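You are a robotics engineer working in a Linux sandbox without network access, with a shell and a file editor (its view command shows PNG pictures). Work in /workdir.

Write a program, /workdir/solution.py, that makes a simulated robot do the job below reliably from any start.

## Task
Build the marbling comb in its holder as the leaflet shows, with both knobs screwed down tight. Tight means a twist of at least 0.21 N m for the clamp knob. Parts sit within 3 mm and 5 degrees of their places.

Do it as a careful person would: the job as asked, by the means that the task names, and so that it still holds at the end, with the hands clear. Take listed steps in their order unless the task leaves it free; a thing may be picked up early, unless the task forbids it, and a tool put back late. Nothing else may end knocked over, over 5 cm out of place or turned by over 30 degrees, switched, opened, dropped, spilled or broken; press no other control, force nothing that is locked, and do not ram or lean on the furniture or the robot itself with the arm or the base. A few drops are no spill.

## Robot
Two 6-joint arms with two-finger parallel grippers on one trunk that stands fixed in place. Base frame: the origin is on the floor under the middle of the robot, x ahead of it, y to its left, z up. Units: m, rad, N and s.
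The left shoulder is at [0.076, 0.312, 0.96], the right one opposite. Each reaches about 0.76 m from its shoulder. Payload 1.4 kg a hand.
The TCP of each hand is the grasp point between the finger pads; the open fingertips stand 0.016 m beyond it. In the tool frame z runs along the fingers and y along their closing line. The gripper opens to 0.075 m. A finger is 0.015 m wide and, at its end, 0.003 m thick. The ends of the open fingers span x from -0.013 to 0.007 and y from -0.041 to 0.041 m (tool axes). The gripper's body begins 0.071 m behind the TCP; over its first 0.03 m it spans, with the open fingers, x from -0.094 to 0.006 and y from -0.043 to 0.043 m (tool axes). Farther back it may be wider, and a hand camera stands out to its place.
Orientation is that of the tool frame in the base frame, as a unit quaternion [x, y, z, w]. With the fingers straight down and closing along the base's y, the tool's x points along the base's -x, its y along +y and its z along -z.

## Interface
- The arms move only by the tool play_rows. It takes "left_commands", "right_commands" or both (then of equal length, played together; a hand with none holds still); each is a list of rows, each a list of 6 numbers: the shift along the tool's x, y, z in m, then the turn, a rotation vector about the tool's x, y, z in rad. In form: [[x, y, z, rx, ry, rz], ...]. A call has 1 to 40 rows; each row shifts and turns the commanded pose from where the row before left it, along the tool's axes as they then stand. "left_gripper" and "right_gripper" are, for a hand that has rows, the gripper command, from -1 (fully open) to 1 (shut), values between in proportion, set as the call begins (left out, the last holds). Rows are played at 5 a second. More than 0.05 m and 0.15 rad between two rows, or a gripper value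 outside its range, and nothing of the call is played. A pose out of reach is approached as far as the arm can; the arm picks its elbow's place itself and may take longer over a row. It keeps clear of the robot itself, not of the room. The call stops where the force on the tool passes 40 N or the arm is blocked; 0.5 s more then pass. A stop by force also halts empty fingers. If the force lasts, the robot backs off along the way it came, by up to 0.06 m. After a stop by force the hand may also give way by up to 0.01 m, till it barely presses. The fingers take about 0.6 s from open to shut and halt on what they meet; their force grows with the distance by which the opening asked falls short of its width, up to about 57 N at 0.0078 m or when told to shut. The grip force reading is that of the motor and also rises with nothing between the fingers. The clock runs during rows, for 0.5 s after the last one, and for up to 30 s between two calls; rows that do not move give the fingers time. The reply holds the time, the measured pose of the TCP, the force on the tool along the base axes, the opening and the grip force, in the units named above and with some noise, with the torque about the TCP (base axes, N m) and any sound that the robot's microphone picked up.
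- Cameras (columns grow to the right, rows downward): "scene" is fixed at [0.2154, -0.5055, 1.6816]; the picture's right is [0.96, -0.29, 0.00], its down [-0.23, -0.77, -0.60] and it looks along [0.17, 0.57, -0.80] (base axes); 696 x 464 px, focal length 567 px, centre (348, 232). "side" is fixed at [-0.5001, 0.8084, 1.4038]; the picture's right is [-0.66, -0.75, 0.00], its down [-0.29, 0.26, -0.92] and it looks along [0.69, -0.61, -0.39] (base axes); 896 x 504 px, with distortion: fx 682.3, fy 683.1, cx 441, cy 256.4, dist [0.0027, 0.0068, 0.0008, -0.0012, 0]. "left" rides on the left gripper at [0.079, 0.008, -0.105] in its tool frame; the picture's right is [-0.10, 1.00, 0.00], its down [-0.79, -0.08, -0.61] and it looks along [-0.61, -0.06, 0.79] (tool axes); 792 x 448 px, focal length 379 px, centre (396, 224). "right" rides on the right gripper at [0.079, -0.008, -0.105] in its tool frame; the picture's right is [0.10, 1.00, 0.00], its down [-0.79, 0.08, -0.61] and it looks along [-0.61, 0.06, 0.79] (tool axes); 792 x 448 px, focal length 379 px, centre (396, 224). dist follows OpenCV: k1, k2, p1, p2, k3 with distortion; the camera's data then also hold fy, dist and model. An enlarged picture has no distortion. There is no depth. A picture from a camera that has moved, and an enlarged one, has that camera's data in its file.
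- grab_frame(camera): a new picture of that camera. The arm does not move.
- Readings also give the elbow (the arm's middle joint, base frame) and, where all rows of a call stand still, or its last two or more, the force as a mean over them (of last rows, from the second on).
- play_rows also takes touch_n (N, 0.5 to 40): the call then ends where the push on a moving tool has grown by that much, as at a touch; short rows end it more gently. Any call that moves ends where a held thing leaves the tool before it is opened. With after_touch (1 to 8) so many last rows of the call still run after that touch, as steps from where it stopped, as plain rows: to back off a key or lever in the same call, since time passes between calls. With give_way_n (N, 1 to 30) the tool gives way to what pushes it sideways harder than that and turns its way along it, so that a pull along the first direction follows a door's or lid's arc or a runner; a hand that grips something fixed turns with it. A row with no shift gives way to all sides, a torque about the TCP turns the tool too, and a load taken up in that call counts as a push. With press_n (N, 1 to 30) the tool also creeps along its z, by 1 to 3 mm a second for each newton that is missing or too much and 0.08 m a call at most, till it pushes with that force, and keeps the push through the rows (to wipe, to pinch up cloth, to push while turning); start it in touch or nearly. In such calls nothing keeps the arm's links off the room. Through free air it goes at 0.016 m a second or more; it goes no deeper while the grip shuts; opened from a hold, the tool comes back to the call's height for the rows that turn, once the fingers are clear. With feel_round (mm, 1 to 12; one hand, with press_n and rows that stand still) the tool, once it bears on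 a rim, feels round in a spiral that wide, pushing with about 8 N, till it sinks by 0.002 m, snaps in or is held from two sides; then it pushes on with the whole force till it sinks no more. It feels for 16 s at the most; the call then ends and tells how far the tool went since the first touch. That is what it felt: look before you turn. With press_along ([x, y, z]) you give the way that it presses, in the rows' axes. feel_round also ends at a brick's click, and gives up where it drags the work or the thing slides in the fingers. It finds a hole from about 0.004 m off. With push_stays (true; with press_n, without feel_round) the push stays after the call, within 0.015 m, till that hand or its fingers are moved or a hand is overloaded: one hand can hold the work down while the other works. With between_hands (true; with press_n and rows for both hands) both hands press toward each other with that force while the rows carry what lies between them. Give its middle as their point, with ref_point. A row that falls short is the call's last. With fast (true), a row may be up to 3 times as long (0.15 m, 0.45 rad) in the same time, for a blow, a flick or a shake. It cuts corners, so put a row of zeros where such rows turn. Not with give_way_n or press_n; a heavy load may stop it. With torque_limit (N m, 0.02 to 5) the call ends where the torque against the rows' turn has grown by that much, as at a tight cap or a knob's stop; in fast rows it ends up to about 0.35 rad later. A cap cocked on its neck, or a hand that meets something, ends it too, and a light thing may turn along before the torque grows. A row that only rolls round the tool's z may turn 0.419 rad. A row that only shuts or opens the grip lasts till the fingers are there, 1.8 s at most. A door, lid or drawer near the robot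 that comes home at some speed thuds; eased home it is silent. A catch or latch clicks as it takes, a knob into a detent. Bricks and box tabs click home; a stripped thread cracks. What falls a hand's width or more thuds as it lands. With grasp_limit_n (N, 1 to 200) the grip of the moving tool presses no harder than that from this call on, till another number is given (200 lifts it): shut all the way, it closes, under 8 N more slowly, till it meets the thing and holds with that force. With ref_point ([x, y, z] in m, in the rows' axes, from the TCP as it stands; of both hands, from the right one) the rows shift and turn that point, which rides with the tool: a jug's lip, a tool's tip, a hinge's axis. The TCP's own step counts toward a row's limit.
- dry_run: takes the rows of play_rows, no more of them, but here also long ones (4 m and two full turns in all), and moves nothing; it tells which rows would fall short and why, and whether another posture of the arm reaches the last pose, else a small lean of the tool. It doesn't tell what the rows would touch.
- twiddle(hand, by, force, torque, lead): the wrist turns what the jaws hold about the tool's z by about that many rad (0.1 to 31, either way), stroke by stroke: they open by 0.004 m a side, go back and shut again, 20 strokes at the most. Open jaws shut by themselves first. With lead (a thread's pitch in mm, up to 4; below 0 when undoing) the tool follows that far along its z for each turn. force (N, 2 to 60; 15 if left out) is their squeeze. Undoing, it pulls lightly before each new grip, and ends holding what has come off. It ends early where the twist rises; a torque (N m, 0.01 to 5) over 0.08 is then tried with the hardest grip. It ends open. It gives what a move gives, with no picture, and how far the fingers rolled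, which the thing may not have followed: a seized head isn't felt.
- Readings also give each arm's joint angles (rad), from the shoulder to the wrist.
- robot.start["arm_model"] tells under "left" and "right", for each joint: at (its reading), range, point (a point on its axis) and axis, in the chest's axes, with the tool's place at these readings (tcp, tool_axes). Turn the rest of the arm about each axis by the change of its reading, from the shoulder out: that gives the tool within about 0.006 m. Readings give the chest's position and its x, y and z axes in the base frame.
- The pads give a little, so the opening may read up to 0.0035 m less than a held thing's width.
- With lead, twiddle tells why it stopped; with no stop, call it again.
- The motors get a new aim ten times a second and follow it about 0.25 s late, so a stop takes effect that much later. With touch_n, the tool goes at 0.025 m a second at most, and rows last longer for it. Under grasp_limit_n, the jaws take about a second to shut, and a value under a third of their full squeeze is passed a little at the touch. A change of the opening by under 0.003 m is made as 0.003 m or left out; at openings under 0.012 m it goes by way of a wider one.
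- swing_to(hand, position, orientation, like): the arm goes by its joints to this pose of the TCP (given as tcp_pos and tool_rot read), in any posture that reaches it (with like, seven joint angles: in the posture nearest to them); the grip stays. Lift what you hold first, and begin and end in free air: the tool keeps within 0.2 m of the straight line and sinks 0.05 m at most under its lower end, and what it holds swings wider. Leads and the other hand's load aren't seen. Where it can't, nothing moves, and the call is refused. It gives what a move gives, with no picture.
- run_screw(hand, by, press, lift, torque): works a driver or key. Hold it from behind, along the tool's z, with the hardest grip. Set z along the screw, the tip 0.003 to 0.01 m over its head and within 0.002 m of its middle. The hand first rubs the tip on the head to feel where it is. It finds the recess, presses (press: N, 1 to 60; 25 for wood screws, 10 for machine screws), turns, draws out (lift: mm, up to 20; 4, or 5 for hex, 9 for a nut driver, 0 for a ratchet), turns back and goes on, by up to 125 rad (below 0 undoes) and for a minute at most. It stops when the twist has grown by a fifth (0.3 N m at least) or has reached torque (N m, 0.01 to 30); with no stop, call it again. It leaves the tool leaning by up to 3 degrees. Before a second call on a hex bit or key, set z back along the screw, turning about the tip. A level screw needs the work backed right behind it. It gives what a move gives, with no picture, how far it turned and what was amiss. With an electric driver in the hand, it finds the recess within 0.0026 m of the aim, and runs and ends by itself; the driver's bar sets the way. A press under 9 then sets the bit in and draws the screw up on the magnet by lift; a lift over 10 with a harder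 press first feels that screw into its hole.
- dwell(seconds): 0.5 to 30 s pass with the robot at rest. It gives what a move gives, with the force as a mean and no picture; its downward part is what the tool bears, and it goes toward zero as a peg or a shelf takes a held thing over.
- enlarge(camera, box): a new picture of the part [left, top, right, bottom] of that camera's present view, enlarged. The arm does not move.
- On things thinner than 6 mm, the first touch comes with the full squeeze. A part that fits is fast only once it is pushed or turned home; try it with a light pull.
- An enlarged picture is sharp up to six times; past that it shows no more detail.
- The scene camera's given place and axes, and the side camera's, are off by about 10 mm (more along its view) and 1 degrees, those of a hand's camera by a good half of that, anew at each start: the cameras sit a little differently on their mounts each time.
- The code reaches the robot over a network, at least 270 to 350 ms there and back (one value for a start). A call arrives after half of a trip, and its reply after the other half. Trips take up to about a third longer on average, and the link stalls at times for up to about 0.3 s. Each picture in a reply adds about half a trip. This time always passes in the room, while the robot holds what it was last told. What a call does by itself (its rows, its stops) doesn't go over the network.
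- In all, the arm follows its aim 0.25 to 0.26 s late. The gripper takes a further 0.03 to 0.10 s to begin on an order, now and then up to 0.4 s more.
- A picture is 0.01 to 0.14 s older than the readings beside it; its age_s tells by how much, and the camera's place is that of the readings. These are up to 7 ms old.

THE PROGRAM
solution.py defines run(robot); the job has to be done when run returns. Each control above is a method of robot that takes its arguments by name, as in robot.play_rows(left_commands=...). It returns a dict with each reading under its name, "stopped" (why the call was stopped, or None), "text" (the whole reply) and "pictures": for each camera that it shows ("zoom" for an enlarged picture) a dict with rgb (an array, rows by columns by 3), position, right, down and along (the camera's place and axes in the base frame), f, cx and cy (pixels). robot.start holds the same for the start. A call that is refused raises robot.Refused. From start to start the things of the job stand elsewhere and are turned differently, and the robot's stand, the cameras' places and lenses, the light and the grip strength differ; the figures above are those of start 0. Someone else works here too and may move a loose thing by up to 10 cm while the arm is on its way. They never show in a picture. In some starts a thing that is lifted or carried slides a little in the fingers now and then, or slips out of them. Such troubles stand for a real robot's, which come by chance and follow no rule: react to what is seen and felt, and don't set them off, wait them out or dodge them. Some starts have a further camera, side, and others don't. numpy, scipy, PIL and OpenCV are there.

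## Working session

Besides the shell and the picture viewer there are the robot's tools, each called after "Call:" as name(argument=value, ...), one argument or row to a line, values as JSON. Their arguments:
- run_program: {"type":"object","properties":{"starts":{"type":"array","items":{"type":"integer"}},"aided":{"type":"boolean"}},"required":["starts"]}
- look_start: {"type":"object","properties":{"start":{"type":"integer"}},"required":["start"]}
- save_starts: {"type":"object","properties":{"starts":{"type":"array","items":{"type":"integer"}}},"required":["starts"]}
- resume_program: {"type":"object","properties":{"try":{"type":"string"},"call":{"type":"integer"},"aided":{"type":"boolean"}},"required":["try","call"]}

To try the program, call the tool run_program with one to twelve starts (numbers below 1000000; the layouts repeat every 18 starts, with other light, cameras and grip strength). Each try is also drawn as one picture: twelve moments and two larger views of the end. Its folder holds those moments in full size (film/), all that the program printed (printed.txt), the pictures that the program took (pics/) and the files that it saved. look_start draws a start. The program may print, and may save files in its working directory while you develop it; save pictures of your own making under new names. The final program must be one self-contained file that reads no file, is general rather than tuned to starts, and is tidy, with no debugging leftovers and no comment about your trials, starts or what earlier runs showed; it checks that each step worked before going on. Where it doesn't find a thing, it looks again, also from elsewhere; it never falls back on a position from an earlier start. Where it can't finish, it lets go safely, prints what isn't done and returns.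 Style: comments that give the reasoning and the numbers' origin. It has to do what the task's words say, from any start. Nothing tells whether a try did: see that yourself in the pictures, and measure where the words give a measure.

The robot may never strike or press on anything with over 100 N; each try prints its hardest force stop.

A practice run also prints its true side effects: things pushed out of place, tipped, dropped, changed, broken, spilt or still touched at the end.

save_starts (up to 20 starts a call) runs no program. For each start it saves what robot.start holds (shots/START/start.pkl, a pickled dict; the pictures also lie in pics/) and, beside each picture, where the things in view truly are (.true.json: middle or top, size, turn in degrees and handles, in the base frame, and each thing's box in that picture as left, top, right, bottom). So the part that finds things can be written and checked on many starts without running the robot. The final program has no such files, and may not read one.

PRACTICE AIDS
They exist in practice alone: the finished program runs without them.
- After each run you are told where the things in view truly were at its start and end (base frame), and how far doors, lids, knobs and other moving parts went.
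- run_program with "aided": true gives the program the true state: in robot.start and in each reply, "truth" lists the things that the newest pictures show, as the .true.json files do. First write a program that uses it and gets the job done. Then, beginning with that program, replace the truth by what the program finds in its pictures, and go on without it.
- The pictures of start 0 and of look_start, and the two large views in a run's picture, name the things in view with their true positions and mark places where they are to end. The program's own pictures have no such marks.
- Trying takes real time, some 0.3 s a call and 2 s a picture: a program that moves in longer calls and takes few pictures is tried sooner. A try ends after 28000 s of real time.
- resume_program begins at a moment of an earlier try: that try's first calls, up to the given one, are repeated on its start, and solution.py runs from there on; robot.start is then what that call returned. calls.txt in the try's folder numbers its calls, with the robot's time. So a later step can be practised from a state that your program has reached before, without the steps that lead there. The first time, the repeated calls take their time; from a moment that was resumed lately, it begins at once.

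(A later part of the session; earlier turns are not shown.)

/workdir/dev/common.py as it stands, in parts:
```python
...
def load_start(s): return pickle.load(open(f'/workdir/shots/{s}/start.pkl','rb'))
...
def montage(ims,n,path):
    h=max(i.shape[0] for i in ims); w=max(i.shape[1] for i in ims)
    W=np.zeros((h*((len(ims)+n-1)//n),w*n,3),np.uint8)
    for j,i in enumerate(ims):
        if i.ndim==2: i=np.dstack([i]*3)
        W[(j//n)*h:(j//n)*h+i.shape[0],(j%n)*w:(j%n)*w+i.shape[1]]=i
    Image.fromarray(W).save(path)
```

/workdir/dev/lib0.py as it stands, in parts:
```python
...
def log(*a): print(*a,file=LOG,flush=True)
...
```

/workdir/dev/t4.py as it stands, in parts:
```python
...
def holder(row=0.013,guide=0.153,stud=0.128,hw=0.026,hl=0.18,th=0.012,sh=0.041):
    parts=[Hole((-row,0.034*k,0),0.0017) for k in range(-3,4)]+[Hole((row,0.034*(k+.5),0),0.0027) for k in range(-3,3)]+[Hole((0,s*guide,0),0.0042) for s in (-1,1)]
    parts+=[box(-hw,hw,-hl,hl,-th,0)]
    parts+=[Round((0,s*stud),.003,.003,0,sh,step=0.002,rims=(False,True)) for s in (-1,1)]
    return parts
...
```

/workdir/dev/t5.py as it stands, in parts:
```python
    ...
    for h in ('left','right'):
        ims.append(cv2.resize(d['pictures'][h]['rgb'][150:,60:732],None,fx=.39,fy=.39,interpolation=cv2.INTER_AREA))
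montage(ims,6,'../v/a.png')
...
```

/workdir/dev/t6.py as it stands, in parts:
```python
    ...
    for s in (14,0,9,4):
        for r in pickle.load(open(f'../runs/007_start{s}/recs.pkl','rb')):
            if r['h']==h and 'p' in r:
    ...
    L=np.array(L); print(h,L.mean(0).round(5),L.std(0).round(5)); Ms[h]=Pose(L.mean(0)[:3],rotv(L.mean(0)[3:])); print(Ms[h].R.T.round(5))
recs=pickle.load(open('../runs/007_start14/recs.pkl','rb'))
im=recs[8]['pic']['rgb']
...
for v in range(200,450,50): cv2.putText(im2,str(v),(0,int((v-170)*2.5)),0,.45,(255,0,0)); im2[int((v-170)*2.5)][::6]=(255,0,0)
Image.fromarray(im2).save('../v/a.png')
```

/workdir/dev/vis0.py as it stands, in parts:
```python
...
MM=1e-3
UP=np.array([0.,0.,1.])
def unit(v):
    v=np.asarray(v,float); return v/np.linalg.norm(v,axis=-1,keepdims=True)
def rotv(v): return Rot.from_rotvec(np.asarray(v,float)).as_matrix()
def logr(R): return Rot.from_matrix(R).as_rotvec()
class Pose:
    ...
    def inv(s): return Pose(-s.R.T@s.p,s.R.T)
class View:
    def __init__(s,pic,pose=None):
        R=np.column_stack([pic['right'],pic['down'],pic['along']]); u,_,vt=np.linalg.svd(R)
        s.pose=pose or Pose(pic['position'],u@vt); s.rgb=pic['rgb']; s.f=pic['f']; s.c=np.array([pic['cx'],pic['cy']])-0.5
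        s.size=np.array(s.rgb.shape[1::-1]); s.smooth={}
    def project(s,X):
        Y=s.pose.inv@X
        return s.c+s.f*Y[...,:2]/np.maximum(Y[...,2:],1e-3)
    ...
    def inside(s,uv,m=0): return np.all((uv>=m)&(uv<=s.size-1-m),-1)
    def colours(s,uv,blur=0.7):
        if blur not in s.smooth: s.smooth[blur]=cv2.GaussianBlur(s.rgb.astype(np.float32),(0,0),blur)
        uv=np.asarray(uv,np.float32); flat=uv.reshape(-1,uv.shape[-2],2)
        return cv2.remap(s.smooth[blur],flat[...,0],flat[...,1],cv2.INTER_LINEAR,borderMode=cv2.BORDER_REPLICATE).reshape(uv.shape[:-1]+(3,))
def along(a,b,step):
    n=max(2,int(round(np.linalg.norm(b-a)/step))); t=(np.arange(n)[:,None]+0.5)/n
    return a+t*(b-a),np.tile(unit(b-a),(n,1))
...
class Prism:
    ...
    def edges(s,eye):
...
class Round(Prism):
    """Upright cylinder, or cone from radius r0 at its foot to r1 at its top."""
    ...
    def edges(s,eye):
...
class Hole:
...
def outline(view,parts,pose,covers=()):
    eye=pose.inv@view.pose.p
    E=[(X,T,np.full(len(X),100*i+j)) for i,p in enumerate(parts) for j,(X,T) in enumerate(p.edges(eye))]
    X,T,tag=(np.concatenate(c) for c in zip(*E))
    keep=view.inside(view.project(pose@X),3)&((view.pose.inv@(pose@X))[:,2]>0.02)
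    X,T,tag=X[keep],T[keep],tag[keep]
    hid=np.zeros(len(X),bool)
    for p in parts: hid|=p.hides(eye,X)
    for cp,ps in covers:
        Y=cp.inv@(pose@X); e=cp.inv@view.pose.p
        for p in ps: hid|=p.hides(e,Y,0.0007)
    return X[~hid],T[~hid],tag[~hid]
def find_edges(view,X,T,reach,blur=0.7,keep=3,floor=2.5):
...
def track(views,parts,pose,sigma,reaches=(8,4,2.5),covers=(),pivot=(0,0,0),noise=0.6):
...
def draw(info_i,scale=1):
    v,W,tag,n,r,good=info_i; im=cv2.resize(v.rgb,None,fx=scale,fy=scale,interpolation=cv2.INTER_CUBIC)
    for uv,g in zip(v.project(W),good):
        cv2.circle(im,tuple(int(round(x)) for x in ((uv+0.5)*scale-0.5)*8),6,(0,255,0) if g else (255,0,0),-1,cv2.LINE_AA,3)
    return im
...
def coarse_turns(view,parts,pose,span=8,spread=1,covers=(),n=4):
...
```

View /workdir/v/a.png

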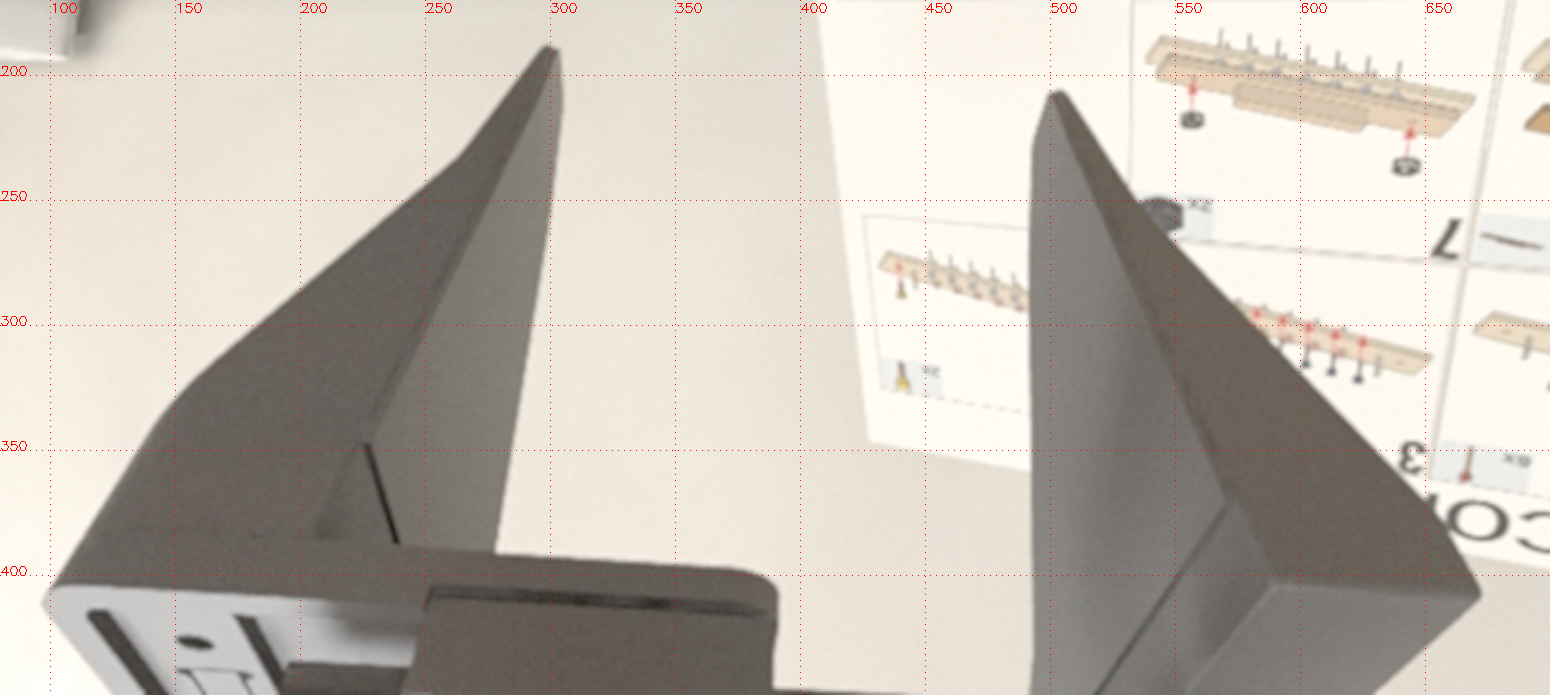

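```bash
cd /workdir/dev; cat > t7.py <<'EOF'
from common import *
from vis0 import *
from scipy.optimize import least_squares
def mount(h):
    s=1 if h=='right' else -1
    R=np.array([[s*0.0975,0.9952,0],[-0.7872,s*0.0772,-0.6119],[-0.609,s*0.0596,0.791]]).T; u,_,vt=np.linalg.svd(R)
    return Pose([0.0792,-s*0.0078,-0.1047],u@vt)
recs=pickle.load(open('../runs/007_start14/recs.pkl','rb'))
v=View(recs[8]['pic'],mount('right'))
L=np.array([(278,391),(305,210),(303,189),(297,188),(264,232),(150,328),(100,405)])
Rr=np.array([(493,425),(493,229),(500,207),(506,207),(533,250),(652,372),(672,407)])
def full(V,s,w): return V*[1,s,1]+[0,s*w/2,0]
def res(x):
    V=x[:21].reshape(7,3)*MM; v.pose=Pose(mount('right').p+x[21:24]*MM,mount('right').R@rotv(x[24:]))
    wt=np.ones((7,2)); wt[0,1]=.01
    return np.r_[(v.project(full(V,-1,.075))-L).ravel(),((v.project(full(V,1,.075))-Rr)*wt).ravel(),x[21:24]/3,x[24:]/.006,V[:3,1]/.0003,(V[2:4,2]-.016)/.001,(V[3,1]-.003)/.001]
x=least_squares(res,np.r_[np.array([(-60,0,-50),(-13,0,10),(0,0,16),(0,3,16),(5,5,0),(5,20,-30),(5,25,-50)]).ravel(),np.zeros(6)])
print(x.x[:21].reshape(7,3).round(1),x.x[21:],x.fun.round(1))
V=x.x[:21].reshape(7,3)*MM
N=[14,5,3,10,16,8]
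def pts(V,w):
    X=[];T=[]
    for s in (-1,1):
        F=full(V,s,w)
        for i,n in enumerate(N):
            t=(np.arange(n)[:,None]+.5)/n
            if i==0: t=0.15+0.85*t
            X.append(F[i]+t*(F[i+1]-F[i])); T.append(np.tile(s*unit(F[i+1]-F[i]),(n,1)))
    return np.vstack(X),np.vstack(T)
data=[]
for s in range(18):
    d=load_start(s)
    for h in ('left','right'): data.append([h,[(View(d['pictures'][h],mount(h)),0.075)]])
for s in (14,0,9,4):
    for r in pickle.load(open(f'../runs/007_start{s}/recs.pkl','rb')):
        if 'fing' in r: data[2*s+(r['h']=='right')][1].append((View(r['pic'],mount(r['h'])),r['fing']))
P=[]
for h,vs in data:
    v=vs[0][0]; X,T=pts(V,.075); uv=v.project(X); t=unit(v.project(X+1e-4*T)-uv); n=np.c_[t[:,1],-t[:,0]]
    g=np.arange(-12,12.1,1.)*MM; G=np.stack(np.meshgrid(g,g,g),-1).reshape(-1,3)
    U=v.project(X[None]-G[:,None]); lum=lambda u:np.log(v.colours(u,1.).sum(-1)+30)
    S=np.clip(lum(U+3*n)-lum(U-3*n),-.3,.3).mean(1); k=S.argmax(); P.append(np.r_[G[k]/MM,0,0,0])
P=np.array(P); print(P[:,:3].mean(0),P[:,:3].std(0))
def cam(h,p): return Pose(mount(h).p+p[:3]*MM,mount(h).R@rotv(p[3:]))
for reach in (8,5,3,2,2):
    obs=[]
    for (h,vs),p in zip(data,P):
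        for v,w in vs:
            v.pose=cam(h,p); X,T=pts(V,w); k=v.f/379.3
            n,at,g=find_edges(v,X,T,reach*k,blur=.7*k); obs.append((n,at[:,0],(g[:,0]>0)&v.inside(v.project(X),4)))
    def res(x):
        V=x[:21].reshape(7,3)*MM; P=x[21:].reshape(-1,6); out=[]; j=0
        for (h,vs),p in zip(data,P):
            for v,w in vs:
                v.pose=cam(h,p); n,at,ok=obs[j]; j+=1
                out.append(((v.project(pts(V,w)[0])*n).sum(1)-at)*ok/(v.f/379.3)**.5)
        return np.r_[np.concatenate(out),(P[:,:3]/3.5).ravel(),(P[:,3:]/.006).ravel(),(V-V0).ravel()/.004]
    V0=V.copy(); x=np.r_[V.ravel()/MM,P.ravel()]
    for it in range(3):
        r=res(x); J=np.zeros((len(r),len(x)))
        for i in range(21): e=np.zeros(len(x)); e[i]=1e-4; J[:,i]=(res(x+e)-r)/1e-4
        own=np.r_[np.concatenate([np.full(len(vs)*2*sum(N),i) for i,(h,vs) in enumerate(data)]),np.repeat(np.arange(36),3),np.repeat(np.arange(36),3),np.full(21,-1)]
        for i in range(6):
            e=np.zeros(len(x)); e[21+i::6]=1e-5; d=(res(x+e)-r)/1e-5; m=own>=0; J[np.nonzero(m)[0],21+6*own[m]+i]=d[m]
        w=np.ones(len(r)); m=len(r)-216-21; w[:m]=1/(1+(r[:m]/(reach/4))**2)
        x=x-np.linalg.solve((J.T*w)@J,J.T@(w*r))
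    V=x[:21].reshape(7,3)*MM; P=x[21:].reshape(-1,6); print(reach,np.median(np.abs(r[:m])),np.mean(np.abs(r[:m])>1))
print((V/MM).round(2)); print(P.mean(0),P.std(0)); print(np.linalg.norm(P[:,:3],axis=1).round(1)); print(np.degrees(np.linalg.norm(P[:,3:],axis=1)).round(1))
pickle.dump((V,P),open('/tmp/fing.pkl','wb'))
ims=[]
for j in (29,8):
  h,vs=data[j]
  for v,w in (vs+vs)[:4]:
    v.pose=cam(h,P[j]); X,T=pts(V,w); ims.append(draw((v,X,0,0,0,np.ones(len(X))))[::1,::1])
montage(ims[:4],2,'../v/a.png')
EOF
python t7.py
```

```text
[[-49.9   0.4 -34.1]
 [ -9.4  -0.2  15.6]
 [  0.5  -0.1  15.9]
 [  0.7   2.1  15.8]
 [ -6.1  10.   -1.4]
 [  3.3  21.3 -51.2]
 [-16.2  35.8 -54.9]] [-0.0001 -7.334   2.1688 -0.0015  0.0312 -0.0034] [ 2.5  0.3 -1.6  1.6 -0.6  0.3 -0.8  0.3  0.1 -1.3 -0.4  8.7  0.3 -8.9  1.2 -0.3 -0.5 -1.9 -0.3 -0.4 -0.5 -0.4 -0.1  1.4  0.5 -9.8 -0.4 10.2 -0.  -2.4  0.7 -0.3  5.2
 -0.6  1.3 -0.7 -0.2 -0.1 -0.2 -0.9]
[-7.3056 -0.4722  2.25  ] [4.2935 3.354  5.1875]
8 0.27289588341655246 0.17476851851851852
5 0.17378649707248428 0.1261574074074074
3 0.11905780748274708 0.10449735449735449
2 0.0943346245622223 0.08531746031746032
2 0.0904703016197459 0.07903439153439154
[[-46.8    0.8  -40.93]
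 [ -5.16  -0.39  12.24]
 [  7.25  -0.23  13.69]
 [  9.     1.84  12.03]
 [  9.32   6.4  -15.15]
 [ 10.12  21.21 -52.91]
 [-12.27  37.78 -72.04]]
[-0.0068 -0.4587  0.0182  0.0003 -0.0002 -0.0007] [4.3183 2.8886 5.0751 0.0046 0.0051 0.0049]
[ 9.9 12.   1.4  9.2  6.4  5.7  2.3  5.   8.9 12.7  5.9  8.5  6.8  8.   6.9  9.9  5.8  3.8  3.1  5.3  7.5  6.9  5.8  7.2  3.9  6.7  7.1  3.7  4.8  8.7  7.  11.5  8.6
  4.6  7.2  6.9]
[0.3 0.9 0.7 0.4 0.7 0.2 0.3 0.5 0.9 0.7 0.2 0.4 0.2 0.4 0.4 0.5 0.3 0.7 0.4 0.2 0.3 0.3 0.4 0.2 0.5 0.4 0.6 0.3 0.2 0.9 0.4 0.7 0.4 0.2 0.4 0.4]
```

View /workdir/v/a.png

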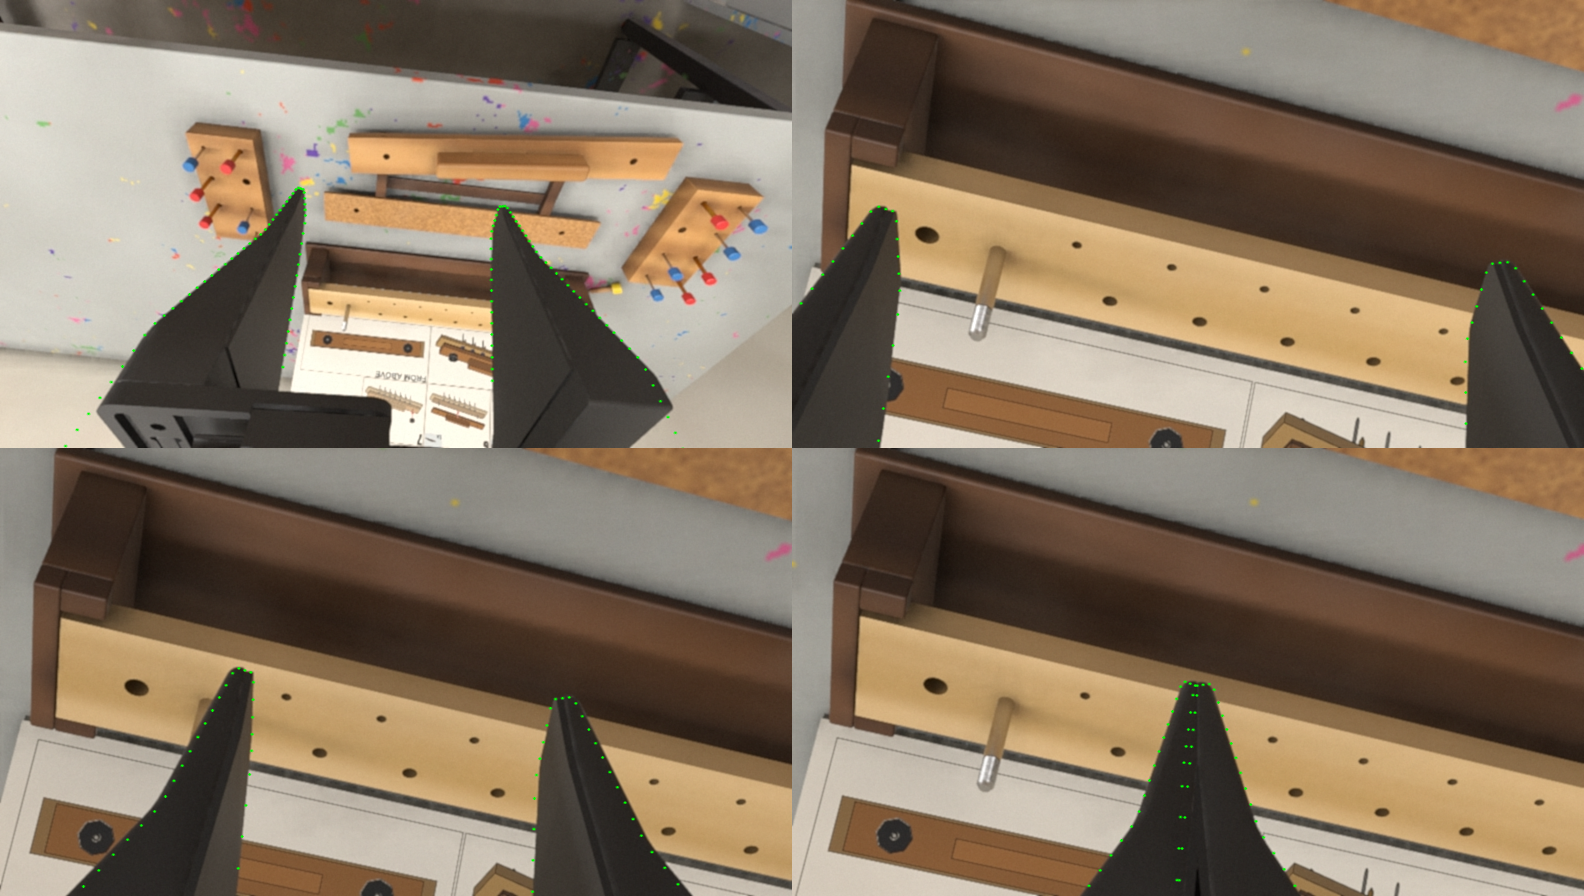

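```bash
cd /workdir/dev
cat > kin.py <<'EOF'
from vis0 import *
def mount(h):
    s=1 if h=='right' else -1
    R=np.array([[s*0.0975,0.9952,0],[-0.7872,s*0.0772,-0.6119],[-0.609,s*0.0596,0.791]]).T; u,_,vt=np.linalg.svd(R)
    return Pose([0.0792,-s*0.0078,-0.1047],u@vt)
BASE={'left':np.array([0.06,0.3,0.96]),'right':np.array([0.06,-0.3,0.96])}
def joints(h,T):
    z=T.R[:,2]; W=T.p-0.1663*z-0.044*T.R[:,0]; w=W-BASE[h]; out=unit(w*[1,1,0]); y=np.cross(UP,out)
    down=unit(z-(z@y)*y); P5=W-0.074*down; S=BASE[h]+0.02*out; d=np.linalg.norm(P5-S); a,b=0.264,0.25224
    E=S+a*rotv(-y*np.arccos(np.clip((a*a+d*d-b*b)/(2*a*d),-1,1)))@unit(P5-S)
    return np.array([BASE[h],S,E,P5,W,W]),np.array([UP,y,y,y,np.cross(y,down),z])
def torques(h,T):
    P,A=joints(h,T); com=[(P[1]+P[2])/2,(P[2]+P[3])/2,P[3],T@[-0.035,0,-0.11]]; m=[1.3,1.1,0.5,0.9]; first=[1,2,2,5]
    return np.array([sum(mm*9.81*np.cross(c-P[j],-UP)@A[j] for c,mm,f in zip(com,m,first) if f>=j) for j in range(6)])
def bend(h,T,dq):
    P,A=joints(h,T)
    for j in range(5,-1,-1):
        R=rotv(A[j]*dq[j]); T=Pose(P[j]+R@(T.p-P[j]),R@T.R)
    return T
FV=np.array([(-46.8,.8,-40.93),(-5.16,-.39,12.24),(7.25,-.23,13.69),(9,1.84,12.03),(9.32,6.4,-15.15),(10.12,21.21,-52.91)])*MM
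def hand_mask(v,cam,w):
    m=np.zeros(v.rgb.shape[:2],np.uint8); u=View.__new__(View); u.__dict__=dict(v.__dict__); u.pose=cam
    mid=[(9.3,6.4,-15),(9.3,-.3,-15),(-27,0,-15)]
    for s in (-1,1):
        for P in (np.r_[FV[1:4]/MM,mid],np.r_[mid,[(10,21.2,-53),(10,0,-53),(-70,0,-70),(8,30,-70),(8,0,-85)]]):
            uv=u.project(P*MM*[1,s,1]+[0,s*w/2,0]); cv2.fillConvexPoly(m,cv2.convexHull(np.round(uv).astype(np.int32)),1)
    uv=u.project(np.array([(8,-60,-59),(8,60,-59),(8,50,-90),(8,-50,-90)])*MM); cv2.fillConvexPoly(m,np.round(uv).astype(np.int32),1)
    return cv2.dilate(m,np.ones((7,7),np.uint8))>0
EOF
python - <<'EOF'
import re
s=open('vis0.py').read()
s=s.replace("s.smooth={}","s.smooth={}; s.mask=None")
s=s.replace("    X,T,tag=X[keep],T[keep],tag[keep]\n","    X,T,tag=X[keep],T[keep],tag[keep]\n    if view.mask is not None:\n        uv=view.project(pose@X).round().astype(int); keep=~view.mask[uv[:,1],uv[:,0]]; X,T,tag=X[keep],T[keep],tag[keep]\n")
open('vis0.py','w').write(s)
EOF
cat > t8.py <<'EOF'
from common import *
from kin import *
from t4 import holder
from scipy.optimize import least_squares
V,PF=pickle.load(open('/tmp/fing.pkl','rb'))
def camof(s,h): p=PF[2*s+(h=='right')]; return Pose(mount(h).p+p[:3]*MM,mount(h).R@rotv(p[3:]))
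rel=pickle.load(open('/tmp/rel.pkl','rb'))
S=(14,0,9,4); R={s:[r for r in pickle.load(open(f'../runs/007_start{s}/recs.pkl','rb')) if 'p' in r] for s in S}
for s in S:
    for r in R[s]:
        r['v']=View(r['pic']); r['T']=r['v'].pose@mount(r['h']).inv; r['cam']=camof(s,r['h']); r['v'].mask=hand_mask(r['v'],r['cam'],.075); r['tau']=torques(r['h'],r['T'])
def predict(r,x,sag):
    o=4+9*(r['h']=='right'); T=bend(r['h'],r['T'],x[o:o+6]+sag*r['tau'])
    return Pose(x[:3],rotv([0,0,x[3]])).inv@T@Pose(r['cam'].p,r['cam'].R@rotv(x[o+6:o+9]))
def fit(s,use,x0,sag):
    def res(x):
        out=[(x[2]-.805)/.01,x[3]/.01]
        for o in (4,13): out+=list(x[o:o+6]/[.015,.015,.015,.04,.04,.04])+list(x[o+6:o+9]/.005)
        for i,M in use.items():
            P=predict(R[s][i],x,sag); out+=list((P.p-M.p)/.002)+list(logr(P.R@M.R.T)/.01)
        return np.array(out)
    return least_squares(res,x0,loss='soft_l1').x
if __name__=='__main__':
  good={14:[0,1,4,5,6,9,10,13,15],0:[1,2,5,6,9,12,17,20,21],9:[3,5,11,12,13,16],4:[0,1,3,5,9,17]}
  out={}
  for s in S:
    hp=pickle.load(open(f'/tmp/hp{s}.pkl','rb')); x=np.r_[hp.p[:2],.805,np.zeros(19)]; use={i:rel[s,i][0] for i in good[s]}
    for rnd in range(3):
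        x=fit(s,use,x,0)
        for i,r in enumerate(R[s]):
            v=r['v']; c=predict(r,x,0); best=None
            v.pose=c
            for sc,cp in [(0,c)]+(coarse_turns(v,holder(),Pose(),span=3,spread=1,n=2) if rnd<2 else []):
                v.pose=cp; pose,fr,info,H=track([v],holder(),Pose(),[.005]*3+[.02]*3,reaches=(8,5,3,2.5))
                if best is None or fr>best[0]: best=(fr,pose.inv@cp)
            if best[0]>.8: use[i]=best[1]
            else: use.pop(i,None)
            if rnd==2: print(s,r['h'],i,round(best[0],2),((best[1].p-c.p)/MM).round(1),np.degrees(logr(best[1].R@c.R.T)).round(1))
    print(x[:4],np.degrees(x[4:]).round(1)); out[s]=(x,use)
  pickle.dump(out,open('/tmp/fit.pkl','wb'))
EOF
python t8.py
```

```text
14 right 0 0.97 [-2.6  1.6 -2. ] [-0.1 -0.4  0.1]
14 right 1 0.96 [-1.4  1.5 -2.6] [-0.2 -0.5  0.3]
14 right 2 0.92 [ 1.2  0.9 -0.8] [-0.3 -0.1  0.4]
14 right 3 0.9 [ 3.4 -1.5  0.2] [-0.4  0.4  0.3]
14 right 4 0.92 [ 0.  -1.2  2.6] [-0.   0.2 -0.2]
14 right 5 0.92 [ 1.4 -2.  -0.9] [-0.1  0.   0.3]
14 right 6 0.92 [-0.  -1.   4.1] [ 0.5  0.4 -0.1]
14 right 7 0.95 [-1.3  2.1  1.6] [ 0.4  0.1 -0.3]
14 right 8 0.93 [-1.6  1.9 -2.2] [-0.1 -0.8 -0. ]
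14 right 9 0.96 [-1.8  3.3 -0.2] [ 0.1 -0.2 -0.2]
14 right 10 0.92 [ 2.3 -1.   0.1] [-0.2  0.2  0.2]
14 left 11 0.95 [ 1.4 -0.4 -2. ] [ 0.2 -0.3 -0.6]
14 left 12 0.95 [ 3.4  0.8 -1. ] [ 0.4  0.1 -0.6]
14 left 13 0.93 [-0.2  0.1  3. ] [0.2 0.3 0. ]
14 left 14 0.96 [ 1.5  0.6 -1.8] [ 0.  -0.1 -0.2]
14 left 15 0.96 [-1.7  0.4  6.8] [-0.2  0.4  0.2]
14 left 16 0.82 [-7.3  6.   9.5] [-0.1  0.9  0.2]
14 left 17 1.0 [-1.1 -2.4 -0.6] [-0.1 -0.3  0.4]
14 left 18 0.95 [ 2.1  0.2 -0.6] [ 0.2 -0.1 -0.4]
[ 0.6293 -0.0568  0.8182  0.029 ] [ 1.2 -0.  -0.3  2.7 -2.5 -3.7 -0.1 -0.4 -0.   2.5 -0.5 -0.1 -1.5  4.1  1.6 -0.1  0.2 -0.1]
0 right 0 0.96 [-3.8  1.4 -4.6] [-0.4 -0.7 -0.1]
0 right 1 0.97 [-1.8  0.9 -3.5] [-0.2 -0.5  0.3]
0 right 2 0.94 [ 2.1 -0.5 -0.7] [-0.2  0.1  0.6]
0 right 3 0.94 [ 4.2 -2.3  0.8] [-0.3  0.6  0.6]
0 right 4 0.91 [ 0.6 -1.1  4.1] [0.1 0.8 0. ]
0 right 5 0.94 [ 2.5 -0.7 -0.2] [-0.1 -0.   0.2]
0 right 6 0.54 [-0.7 -0.8 -3.8] [ 0.3  0.5 -0.3]
0 right 7 0.95 [-1.8  3.1  1.9] [ 0.3  0.5 -0.5]
0 right 8 0.97 [-1.9  0.2 -2.3] [-0.2 -1.   0.2]
0 right 9 1.0 [-0.2  2.3 -0.8] [ 0.3 -0.1 -0.1]
0 right 10 0.94 [ 2.7 -1.1  1. ] [-0.1  0.4  0.4]
0 left 11 0.99 [-4.4 -1.  -5.9] [ 0.2 -1.  -0.1]
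0 left 12 0.97 [-2.1 -1.6 -3.1] [ 0.2 -0.6 -0.4]
0 left 13 0.9 [-0.6 -0.8  0.8] [ 0.4 -0.  -0.4]
0 left 14 0.91 [ 2.3  1.5 -0.5] [ 0.3  0.2 -0.6]
0 left 15 0.96 [-0.   1.6  4.5] [-0.   0.6  0.1]
0 left 16 0.94 [ 1.1  1.2 -0.8] [ 0.1 -0.  -0.3]
0 left 17 0.5 [-4.8  0.9  3.4] [0.4 0.2 0.9]
0 left 18 0.97 [-3.6 -1.2  5.6] [-0.3  0.3  0.7]
0 left 19 0.98 [-2.5 -2.8 -1.1] [ 0.3 -0.8  0.1]
0 left 20 0.99 [ 0.4 -1.4 -0.3] [-0.3 -0.1 -0.2]
0 left 21 0.94 [1.2 0.8 0.7] [ 0.1  0.2 -0.3]
[ 0.5754  0.0108  0.8197 -0.0445] [-1.9 -0.6 -0.4 -1.5 -0.5  1.7 -0.1 -0.6 -0.  -3.4  0.6 -1.   6.1 -0.5  0.5  0.   0.4  0.1]
9 right 0 0.89 [ 0.8  1.  -1.1] [-0.3 -0.2  0.4]
9 right 1 0.89 [ 1.6 -0.3 -0.2] [-0.5  0.2  0.3]
9 right 2 0.96 [-0.  -0.3  2.5] [-0.3  0.2  0. ]
9 right 3 0.96 [-1.2 -1.8  5.9] [ 0.2  0.3 -0.3]
9 right 4 0.98 [-3.2  2.7  2.8] [ 0.1  0.1 -0.2]
9 right 5 0.99 [-0.3  2.  -1.7] [ 0.2 -0.4 -0.2]
9 right 6 0.96 [ 2.1 -0.3 -1.5] [-0.1 -0.1  0.7]
9 left 7 0.97 [-2.8 -1.2 -6.4] [ 0.  -1.  -0.3]
9 left 8 0.96 [-0.2 -0.9 -3.4] [ 0.1 -0.6 -0.3]
9 left 9 0.94 [ 1.3 -0.1 -1. ] [ 0.2 -0.1 -0.5]
9 left 10 0.92 [ 2.6  1.  -0.5] [ 0.3  0.3 -0.5]
9 left 11 0.96 [-0.4  1.1  3.7] [-0.   0.4  0.2]
9 left 12 0.94 [ 1.5  1.4 -0.9] [ 0.1  0.1 -0.3]
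9 left 13 0.53 [-3.5  4.1 -3.5] [-0.2 -0.   0.5]
9 left 14 0.96 [-3.2 -2.5  4.9] [-0.3  0.4  0.7]
9 left 15 0.99 [-1.6 -3.1 -2.7] [ 0.3 -0.8 -0. ]
9 left 16 0.98 [-0.5 -2.1 -0.6] [-0.3 -0.3  0. ]
9 left 17 0.95 [1.7 0.5 0.6] [ 0.2  0.2 -0.2]
[ 0.6396  0.0692  0.817  -0.019 ] [-0.4 -0.6 -0.1 -3.4  0.8 -1.  -0.  -0.3 -0.  -1.6 -0.  -0.6 -0.3  0.2 -1.5 -0.   0.5  0. ]
4 right 0 0.99 [-1.9  0.1 -4.1] [ 0.1 -0.4  0.2]
4 right 1 0.98 [-0.3  0.2 -3. ] [-0.1 -0.3  0.2]
4 right 2 0.88 [0.9 0.5 0.3] [-0.5  0.   0.3]
4 right 3 0.92 [ 3.  -1.2  0.4] [-0.6  0.3  0.3]
4 right 4 0.94 [ 0.3 -0.4  3. ] [-0.2  0.2 -0.1]
4 right 5 0.91 [ 1.5 -2.3 -0.9] [ 0.  -0.   0.4]
4 right 6 0.94 [-0.6  0.1  4. ] [ 0.5  0.3 -0.3]
4 right 7 0.95 [-1.9  2.   1.9] [ 0.5  0.4 -0.3]
4 right 8 0.96 [-2.2  4.6 -0.4] [-1.  -0.5 -0.5]
4 right 9 0.98 [-0.7  1.6 -1.4] [ 0.5 -0.2 -0.1]
4 right 10 0.93 [ 2.6 -0.7 -0.3] [-0.3  0.1  0.4]
4 left 11 0.97 [-2.7 -1.2 -6.6] [-0.  -0.7  0. ]
4 left 12 0.94 [-1.4 -2.1 -4. ] [ 0.1 -0.4 -0.4]
4 left 13 0.95 [ 1.7 -0.5 -0.9] [ 0.3 -0.  -0.7]
4 left 14 0.94 [ 4.4  2.  -0.2] [ 0.4  0.3 -0.6]
4 left 15 0.92 [1.3 1.7 4.5] [ 0.2  0.7 -0.2]
4 left 16 0.93 [ 3.   1.6 -1.2] [-0.2  0.  -0.3]
4 left 17 0.52 [-1.3  1.6  0.6] [0.2 0.5 0.4]
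4 left 18 0.94 [-3.  -2.1  2.9] [-0.2  0.2  0.5]
4 left 19 0.92 [-1.7 -3.  -0.8] [ 0.4 -0.4  0.2]
4 left 20 0.97 [-1.3 -3.6  1.2] [-0.1  0.1  0.3]
4 left 21 0.94 [2.4 1.2 0.6] [ 0.3  0.2 -0.3]
[ 0.5708 -0.0692  0.8167 -0.0002] [ 0.1  0.6 -0.8  3.1 -1.5  0.7  0.1 -0.3 -0.   0.4 -0.2  0.1  1.8  1.5 -1.5  0.1  0.3  0. ]
```

```bash
cd /workdir/dev; cat > t9.py <<'EOF'
from t8 import *
F=pickle.load(open('/tmp/fit.pkl','rb'))
def run(opts):
    def res(y,show=False):
        k,sag,z,back=y[0],y[1:7],y[7],y[8:14]; out=list(sag/(.03 if 'sag' in opts else 1e-5))+list(back/(.03 if 'back' in opts else 1e-5)); E=[]
        for n,s in enumerate(S):
            x=y[14+22*n:36+22*n].copy(); out+=[x[2]/.0005,x[3]/.03]; x[2]+=z
            for o in (4,13): out+=list(x[o:o+6]/[.015,.015,.015,.04,.04,.04])+list(x[o+6:o+9]/.005)
            for i,M in F[s][1].items():
                r=R[s][i]; tau=r['tau']; r['tau']=tau*sag+back*np.tanh(tau/.03); P=predict(r,x,1); r['tau']=tau
                e=np.r_[(M.p*k-P.p)/MM,np.degrees(logr(M.R@P.R.T))]; E.append(e); out+=list(e/[.7,.7,.7,.2,.2,.2])
                if show and s in (0,): print(s,r['h'],i,e.round(1),tau.round(2))
            if show: print(x[:4],np.degrees(x[4:]).round(1))
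        if show: print(opts,'rms',np.sqrt(np.mean(np.square(E),0)),'k',k,'z',z,'sag',sag,'back',np.degrees(back))
        return np.array(out)
    y=np.r_[1,np.zeros(6),.81,np.zeros(6),np.concatenate([F[s][0]*(np.arange(22)!=2) for s in S])]
    y=least_squares(res,y,loss='soft_l1',x_scale=.01,max_nfev=12).x; res(y,True); return y
for o in (['sag','back'],): y=run(o)
pickle.dump(y,open('/tmp/y.pkl','wb'))
EOF
time python t9.py
```

```text
[ 0.6303 -0.0569  0.8179  0.0296] [ 1.3 -0.  -0.3  2.7 -2.6 -3.7 -0.1 -0.5 -0.1  2.5 -0.5 -0.  -1.5  4.2  1.6 -0.1  0.3 -0.1]
0 right 1 [-1.9  0.8 -3.3 -0.3 -0.6  0.3] [ 0.    9.68  5.22  0.4  -0.04 -0.  ]
0 right 2 [ 2.1 -0.5 -0.6 -0.1  0.   0.6] [ 0.   10.42  5.41  0.75 -0.04  0.  ]
0 right 5 [ 2.7 -0.6  0.1 -0.1 -0.1  0.1] [ 0.   10.63  5.22  0.51 -0.21 -0.  ]
0 right 9 [-0.3  2.3 -0.8  0.2 -0.1 -0.1] [ 0.    8.86  4.99  0.27 -0.05  0.  ]
0 left 12 [-2.  -0.8 -3.2  0.2 -0.6 -0.3] [ 0.    8.81  5.23  0.41  0.02 -0.  ]
0 left 20 [ 0.5 -0.8 -0.4 -0.3 -0.1 -0.1] [ 0.    8.34  4.98  0.29  0.04 -0.  ]
0 left 21 [ 1.5  1.4  0.7  0.   0.2 -0.2] [ 0.    9.35  5.16  0.8   0.02 -0.  ]
0 right 0 [-3.8  1.3 -4.3 -0.4 -0.7 -0.2] [ 0.    8.95  4.81  0.12 -0.   -0.  ]
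0 right 3 [ 4.4 -2.3  1.1 -0.2  0.5  0.5] [ 0.   10.87  5.33  0.85 -0.04 -0.  ]
0 right 4 [ 0.6 -0.9  4.2  0.2  0.8  0. ] [ 0.   10.22  5.29  0.67  0.12 -0.  ]
0 right 7 [-2.1  3.1  1.4  0.4  0.5 -0.6] [ 0.    6.95  4.83  0.37  0.06 -0.  ]
0 right 8 [-1.6  0.2 -1.6 -0.1 -1.1  0.1] [ 0.   11.02  4.92  0.1   0.01  0.  ]
0 right 10 [ 2.7 -1.1  1.1 -0.   0.4  0.3] [ 0.   10.03  5.28  0.79 -0.04 -0.  ]
0 left 11 [-4.2 -0.3 -5.9  0.2 -1.  -0. ] [ 0.    7.91  4.89  0.12  0.   -0.  ]
0 left 13 [-0.4 -0.1  0.8  0.3 -0.  -0.3] [ 0.    9.69  5.32  0.76  0.02 -0.  ]
0 left 14 [ 2.7  2.2 -0.2  0.2  0.2 -0.5] [ 0.   10.14  5.18  0.86  0.01  0.  ]
0 left 15 [ 0.4  2.1  4.7 -0.1  0.6  0.2] [ 0.    9.87  5.2   0.62 -0.15 -0.  ]
0 left 16 [ 1.5  1.8 -0.7  0.  -0.1 -0.1] [0.   9.8  5.16 0.57 0.18 0.  ]
0 left 18 [-3.6 -0.6  5.  -0.4  0.3  0.8] [ 0.    6.83  4.78  0.33 -0.08  0.  ]
0 left 19 [-2.2 -2.  -0.7  0.2 -0.8  0.2] [ 0.   10.05  4.9   0.09 -0.01 -0.  ]
[ 0.5769  0.0109  0.8194 -0.0447] [-1.9 -0.6 -0.3 -1.5 -0.5  1.7 -0.1 -0.7  0.  -3.5  0.6 -1.   6.1 -0.4  0.4  0.1  0.5  0.1]
[ 0.6409  0.0691  0.8177 -0.0192] [-0.4 -0.7 -0.1 -3.4  0.8 -0.9 -0.  -0.4  0.  -1.7 -0.1 -0.6 -0.3  0.2 -1.5 -0.   0.6  0. ]
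[ 0.572  -0.0691  0.8174  0.    ] [ 0.1  0.5 -0.8  3.2 -1.5  0.7  0.2 -0.4  0.   0.3 -0.2  0.1  1.8  1.5 -1.5  0.1  0.4  0. ]
['sag', 'back'] rms [2.2528 1.726  2.8658 0.2788 0.4231 0.3277] k 1.001688785873803 z 0.8178496797040353 sag [-0.      0.0005 -0.0016  0.0015 -0.      0.    ] back [ 0.     -0.0714  0.0643  0.1291  0.0469  0.0003]
real	0m13.180s
user	0m13.646s
sys	0m0.102s
```

```bash
cd /workdir/dev; cat >> vis0.py <<'EOF'
def gauss_newton(res,x,steps=5,soft=2.0,eps=1e-6):
    x=np.array(x,float)
    for _ in range(steps):
        r=res(x); J=np.column_stack([(res(x+eps*e)-r)/eps for e in np.eye(len(x))]); w=1/np.sqrt(1+(r/soft)**2)
        x-=np.linalg.solve((J.T*w)@J,J.T@(w*r))
    return x
EOF
sed -i 's/y=least_squares(res,y,loss=.soft_l1.,x_scale=.01,max_nfev=12).x/y=gauss_newton(res,y,6)/' t9.py; time python t9.py
```

```text
[ 0.6318 -0.0558  0.825   0.0321] [ 1.6 -0.1  0.3  2.3 -2.9 -4.2 -0.4 -1.3  0.2  2.4 -0.4  0.5 -2.1  4.3  1.4 -0.3  0.4  0. ]
0 right 1 [-1.7  0.9 -3.4 -0.5 -0.4  0.2] [ 0.    9.68  5.22  0.4  -0.04 -0.  ]
0 right 2 [ 1.  -0.9 -1.6 -0.1  0.   0.5] [ 0.   10.42  5.41  0.75 -0.04  0.  ]
0 right 5 [ 1.4 -0.4  0.2  0.  -0.   0. ] [ 0.   10.63  5.22  0.51 -0.21 -0.  ]
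0 right 9 [-0.9  1.8 -0.4  0.   0.1 -0.2] [ 0.    8.86  4.99  0.27 -0.05  0.  ]
0 left 12 [-1.2 -1.1 -4.1  0.4 -0.3 -0.2] [ 0.    8.81  5.23  0.41  0.02 -0.  ]
0 left 20 [ 0.4 -1.  -0.4 -0.2  0.2 -0.1] [ 0.    8.34  4.98  0.29  0.04 -0.  ]
0 left 21 [ 1.2  1.3  0.4 -0.1  0.1 -0.2] [ 0.    9.35  5.16  0.8   0.02 -0.  ]
0 right 0 [-2.5  2.  -2.3 -0.6 -0.6 -0.1] [ 0.    8.95  4.81  0.12 -0.   -0.  ]
0 right 3 [ 3.2 -2.5  0.9 -0.   0.3  0.5] [ 0.   10.87  5.33  0.85 -0.04 -0.  ]
0 right 4 [ 0.8 -0.9  3.4  0.3  0.7  0. ] [ 0.   10.22  5.29  0.67  0.12 -0.  ]
0 right 7 [-1.5  2.   1.1  0.4  0.4 -0.5] [ 0.    6.95  4.83  0.37  0.06 -0.  ]
0 right 8 [-0.6  0.9  0.1  0.  -1.4  0.1] [ 0.   11.02  4.92  0.1   0.01  0.  ]
0 right 10 [ 1.6 -1.6  0.5  0.1  0.2  0.3] [ 0.   10.03  5.28  0.79 -0.04 -0.  ]
0 left 11 [-2.1 -1.2 -4.9  0.4 -0.6 -0. ] [ 0.    7.91  4.89  0.12  0.   -0.  ]
0 left 13 [-0.8 -0.1 -0.3  0.3  0.  -0.3] [ 0.    9.69  5.32  0.76  0.02 -0.  ]
0 left 14 [ 2.6  2.   0.2  0.   0.  -0.5] [ 0.   10.14  5.18  0.86  0.01  0.  ]
0 left 15 [ 1.1  1.2  4.2 -0.4  0.5  0.1] [ 0.    9.87  5.2   0.62 -0.15 -0.  ]
0 left 16 [ 1.   1.4 -0.9  0.   0.1 -0.1] [0.   9.8  5.16 0.57 0.18 0.  ]
0 left 18 [-2.7 -0.9  4.5 -0.6  0.3  0.7] [ 0.    6.83  4.78  0.33 -0.08  0.  ]
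0 left 19 [-0.5 -2.7  0.5  0.1 -0.9  0.1] [ 0.   10.05  4.9   0.09 -0.01 -0.  ]
[ 0.5802  0.0084  0.8254 -0.0478] [-1.9 -0.2 -0.1 -2.4 -0.8  1.5 -0.1 -1.2  0.  -4.   0.7 -0.3  5.3 -0.2  0.6 -0.   1.1  0. ]
[ 0.6424  0.0698  0.8251 -0.0195] [-0.2 -0.8  0.8 -4.3  0.7 -1.  -0.  -0.8  0.  -1.8  0.2 -0.7 -0.3  0.6 -1.1 -0.4  1.2 -0.2]
[ 0.5736 -0.0705  0.8249 -0.0034] [ 0.3  0.7 -0.6  2.8 -1.8  0.6  0.1 -1.   0.1  0.1 -0.4  0.8  1.2  1.8 -1.4  0.1  0.7 -0. ]
['sag', 'back'] rms [1.7728 1.8261 2.6634 0.3009 0.373  0.3128] k 1.007221700502574 z 0.8251021190899545 sag [ 0.      0.0026 -0.0217  0.017  -0.0025 -0.0001] back [ 0.     -1.4122  3.8143  2.117   0.159  -0.2567]
real	0m12.114s
user	0m12.769s
sys	0m0.088s
```

```bash
cd /workdir/dev; cat > t10.py <<'EOF'
from t8 import *
import sys
F=pickle.load(open('/tmp/fit.pkl','rb'))
D0=dict(rowa=13,rowb=13,guide=153,stud=128,hw=26,hl=180,th=12,sh=41,sr=3,ra=1.7,rb=2.7,rg=4.2,
  pw=33,py0=160,py1=187,cz=2,cy=160,bw=42,bl=192,H=62,tb=8,gx=26.5,gy=180.5)
def model(d,full):
    d={k:v*MM for k,v in d.items()}; g=type('o',(),d)
    P=[Hole((-g.rowa,0.034*k,0),g.ra) for k in range(-3,4)]+[Hole((g.rowb,0.034*(k+.5),0),g.rb) for k in range(-3,3)]+[Hole((0,s*g.guide,0),g.rg) for s in (-1,1)]
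    P+=[box(-g.hw,g.hw,-g.hl,g.hl,-g.th,0)]+[Round((0,s*g.stud),g.sr,g.sr,0,g.sh,step=0.002,rims=(False,True)) for s in (-1,1)]
    for s in (-1,1):
        P+=[box(-g.pw,g.pw,*sorted((s*g.py0,s*g.py1)),-g.H+g.tb,-g.th,drawn=full),box(-g.pw,g.pw,*sorted((s*g.gy,s*g.py1)),-g.th,g.cz,drawn=full)]
        P+=[box(*sorted((t*g.gx,t*g.pw)),*sorted((s*g.cy,s*g.gy)),-g.th,g.cz,drawn=full) for t in (-1,1)]
    return P+[box(-g.bw,g.bw,-g.bl,g.bl,-g.H,-g.H+g.tb,drawn=full)]
def allpts(parts,eye):
    E=[(X,np.full(len(X),100*i+j)) for i,p in enumerate(parts) for j,(X,T) in enumerate(p.edges(eye))]
    return np.concatenate([e[0] for e in E])
def ba(views,D,free,full,reaches,model=model):
    for reach in reaches:
        Hs=np.eye(len(free))/3**2; bs=np.zeros(len(free)); parts=model(D,full); fr=[]
        for v in views:
            pose,f,info,H=track([v],parts,Pose(),[.005]*3+[.02]*3,reaches=(min(reach,3),2.5)); v.pose=pose.inv@v.pose; fr.append(f)
            X,T,tag=outline(v,parts,Pose()); A=allpts(parts,v.pose.p)
            from scipy.spatial import cKDTree
            idx=cKDTree(A).query(X)[1]
            n,at,g=find_edges(v,X,T,reach); r=at-(v.project(X)*n).sum(1)[:,None]; width=max(.8,reach/2)
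            like=np.minimum(g/12,1)/(1+(r/width)**2)**2; k=like.argmax(1); i=np.arange(len(k)); r=r[i,k]; w=like[i,k]
            Y=v.pose.inv@X; dW=(np.c_[n,-(n*Y[:,:2]).sum(1)/Y[:,2]]*v.f/Y[:,2:])@v.pose.R.T; J=np.c_[dW,np.cross(X,dW)]; K=[]
            for name in free:
                B=allpts(model({**D,name:D[name]+1e-6},full),v.pose.p)
                if len(B)!=len(A): B=2*A-allpts(model({**D,name:D[name]-1e-6},full),v.pose.p)
                K.append((dW*(B-A)[idx]).sum(1)/1e-6)
            K=np.array(K).T; Hi=np.linalg.inv((J.T*w)@J+np.eye(6)*1e2); C=(K.T*w)@J
            Hs+=(K.T*w)@K-C@Hi@C.T; bs+=K.T@(w*r)-C@Hi@(J.T@(w*r))
        d=np.linalg.solve(Hs,bs); D={**D,**{k:D[k]+x for k,x in zip(free,d)}}
        print(reach,round(np.mean(fr),3),{k:round(float(D[k]),2) for k in free})
    return D
if __name__=='__main__':
    views=[]; keys=[]
    for s in S:
        for i,M in F[s][1].items():
            v=R[s][i]['v']; v.pose=M; views.append(v); keys.append((s,i))
    D=ba(views,{k:v+1e-3 for k,v in D0.items()},list(D0)[:12],False,(4,4,3,3,2,2,2,2))
    for (s,i),v in zip(keys,views): F[s][1][i]=v.pose
    pickle.dump(F,open('/tmp/fit.pkl','wb')); pickle.dump(D,open('/tmp/D.pkl','wb'))
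    ims=[]
    for k in ((14,1),(14,6),(14,9),(0,17-2)):
        v=views[keys.index(k)]; v.rgb=np.clip((v.rgb/255.)**.6*255,0,255).astype(np.uint8); pose,f,info,H=track([v],model(D,True),Pose(),[1e-7]*6,reaches=(2,)); ims.append(draw(info[0]))
    montage(ims,2,'../v/a.png')
EOF
time python t10.py; python t9.py | tail -1
```

```text
4 0.954 {'rowa': 12.66, 'rowb': 12.63, 'guide': 153.01, 'stud': 127.99, 'hw': 25.34, 'hl': 180.09, 'th': 11.99, 'sh': 40.84, 'sr': 2.9, 'ra': 1.65, 'rb': 2.58, 'rg': 4.09}
4 0.968 {'rowa': 12.55, 'rowb': 12.55, 'guide': 153.0, 'stud': 127.99, 'hw': 25.18, 'hl': 180.09, 'th': 12.01, 'sh': 40.68, 'sr': 2.89, 'ra': 1.65, 'rb': 2.57, 'rg': 4.08}
3 0.969 {'rowa': 12.52, 'rowb': 12.53, 'guide': 153.0, 'stud': 128.0, 'hw': 25.14, 'hl': 180.1, 'th': 12.02, 'sh': 40.61, 'sr': 2.89, 'ra': 1.64, 'rb': 2.57, 'rg': 4.08}
3 0.97 {'rowa': 12.51, 'rowb': 12.53, 'guide': 153.0, 'stud': 128.0, 'hw': 25.12, 'hl': 180.11, 'th': 12.03, 'sh': 40.54, 'sr': 2.9, 'ra': 1.64, 'rb': 2.57, 'rg': 4.08}
2 0.97 {'rowa': 12.51, 'rowb': 12.53, 'guide': 153.01, 'stud': 128.01, 'hw': 25.12, 'hl': 180.12, 'th': 12.03, 'sh': 40.53, 'sr': 2.9, 'ra': 1.64, 'rb': 2.56, 'rg': 4.08}
2 0.97 {'rowa': 12.5, 'rowb': 12.53, 'guide': 153.02, 'stud': 128.01, 'hw': 25.12, 'hl': 180.12, 'th': 12.03, 'sh': 40.53, 'sr': 2.9, 'ra': 1.64, 'rb': 2.56, 'rg': 4.08}
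2 0.97 {'rowa': 12.5, 'rowb': 12.53, 'guide': 153.02, 'stud': 128.01, 'hw': 25.12, 'hl': 180.12, 'th': 12.03, 'sh': 40.52, 'sr': 2.9, 'ra': 1.64, 'rb': 2.56, 'rg': 4.08}
2 0.969 {'rowa': 12.5, 'rowb': 12.53, 'guide': 153.02, 'stud': 128.01, 'hw': 25.12, 'hl': 180.12, 'th': 12.03, 'sh': 40.51, 'sr': 2.91, 'ra': 1.64, 'rb': 2.56, 'rg': 4.08}
['sag', 'back'] rms [1.0508 0.8168 0.8343 0.1189 0.1392 0.1685] k 1.006597044260134 z 0.8122902883832648 sag [ 0.      0.0013 -0.0053  0.0029 -0.0158  0.0001] back [ 0.     -0.6288  1.4131  0.976   0.1207  0.2217]
real	0m22.532s
user	0m22.281s
sys	0m0.390s
```

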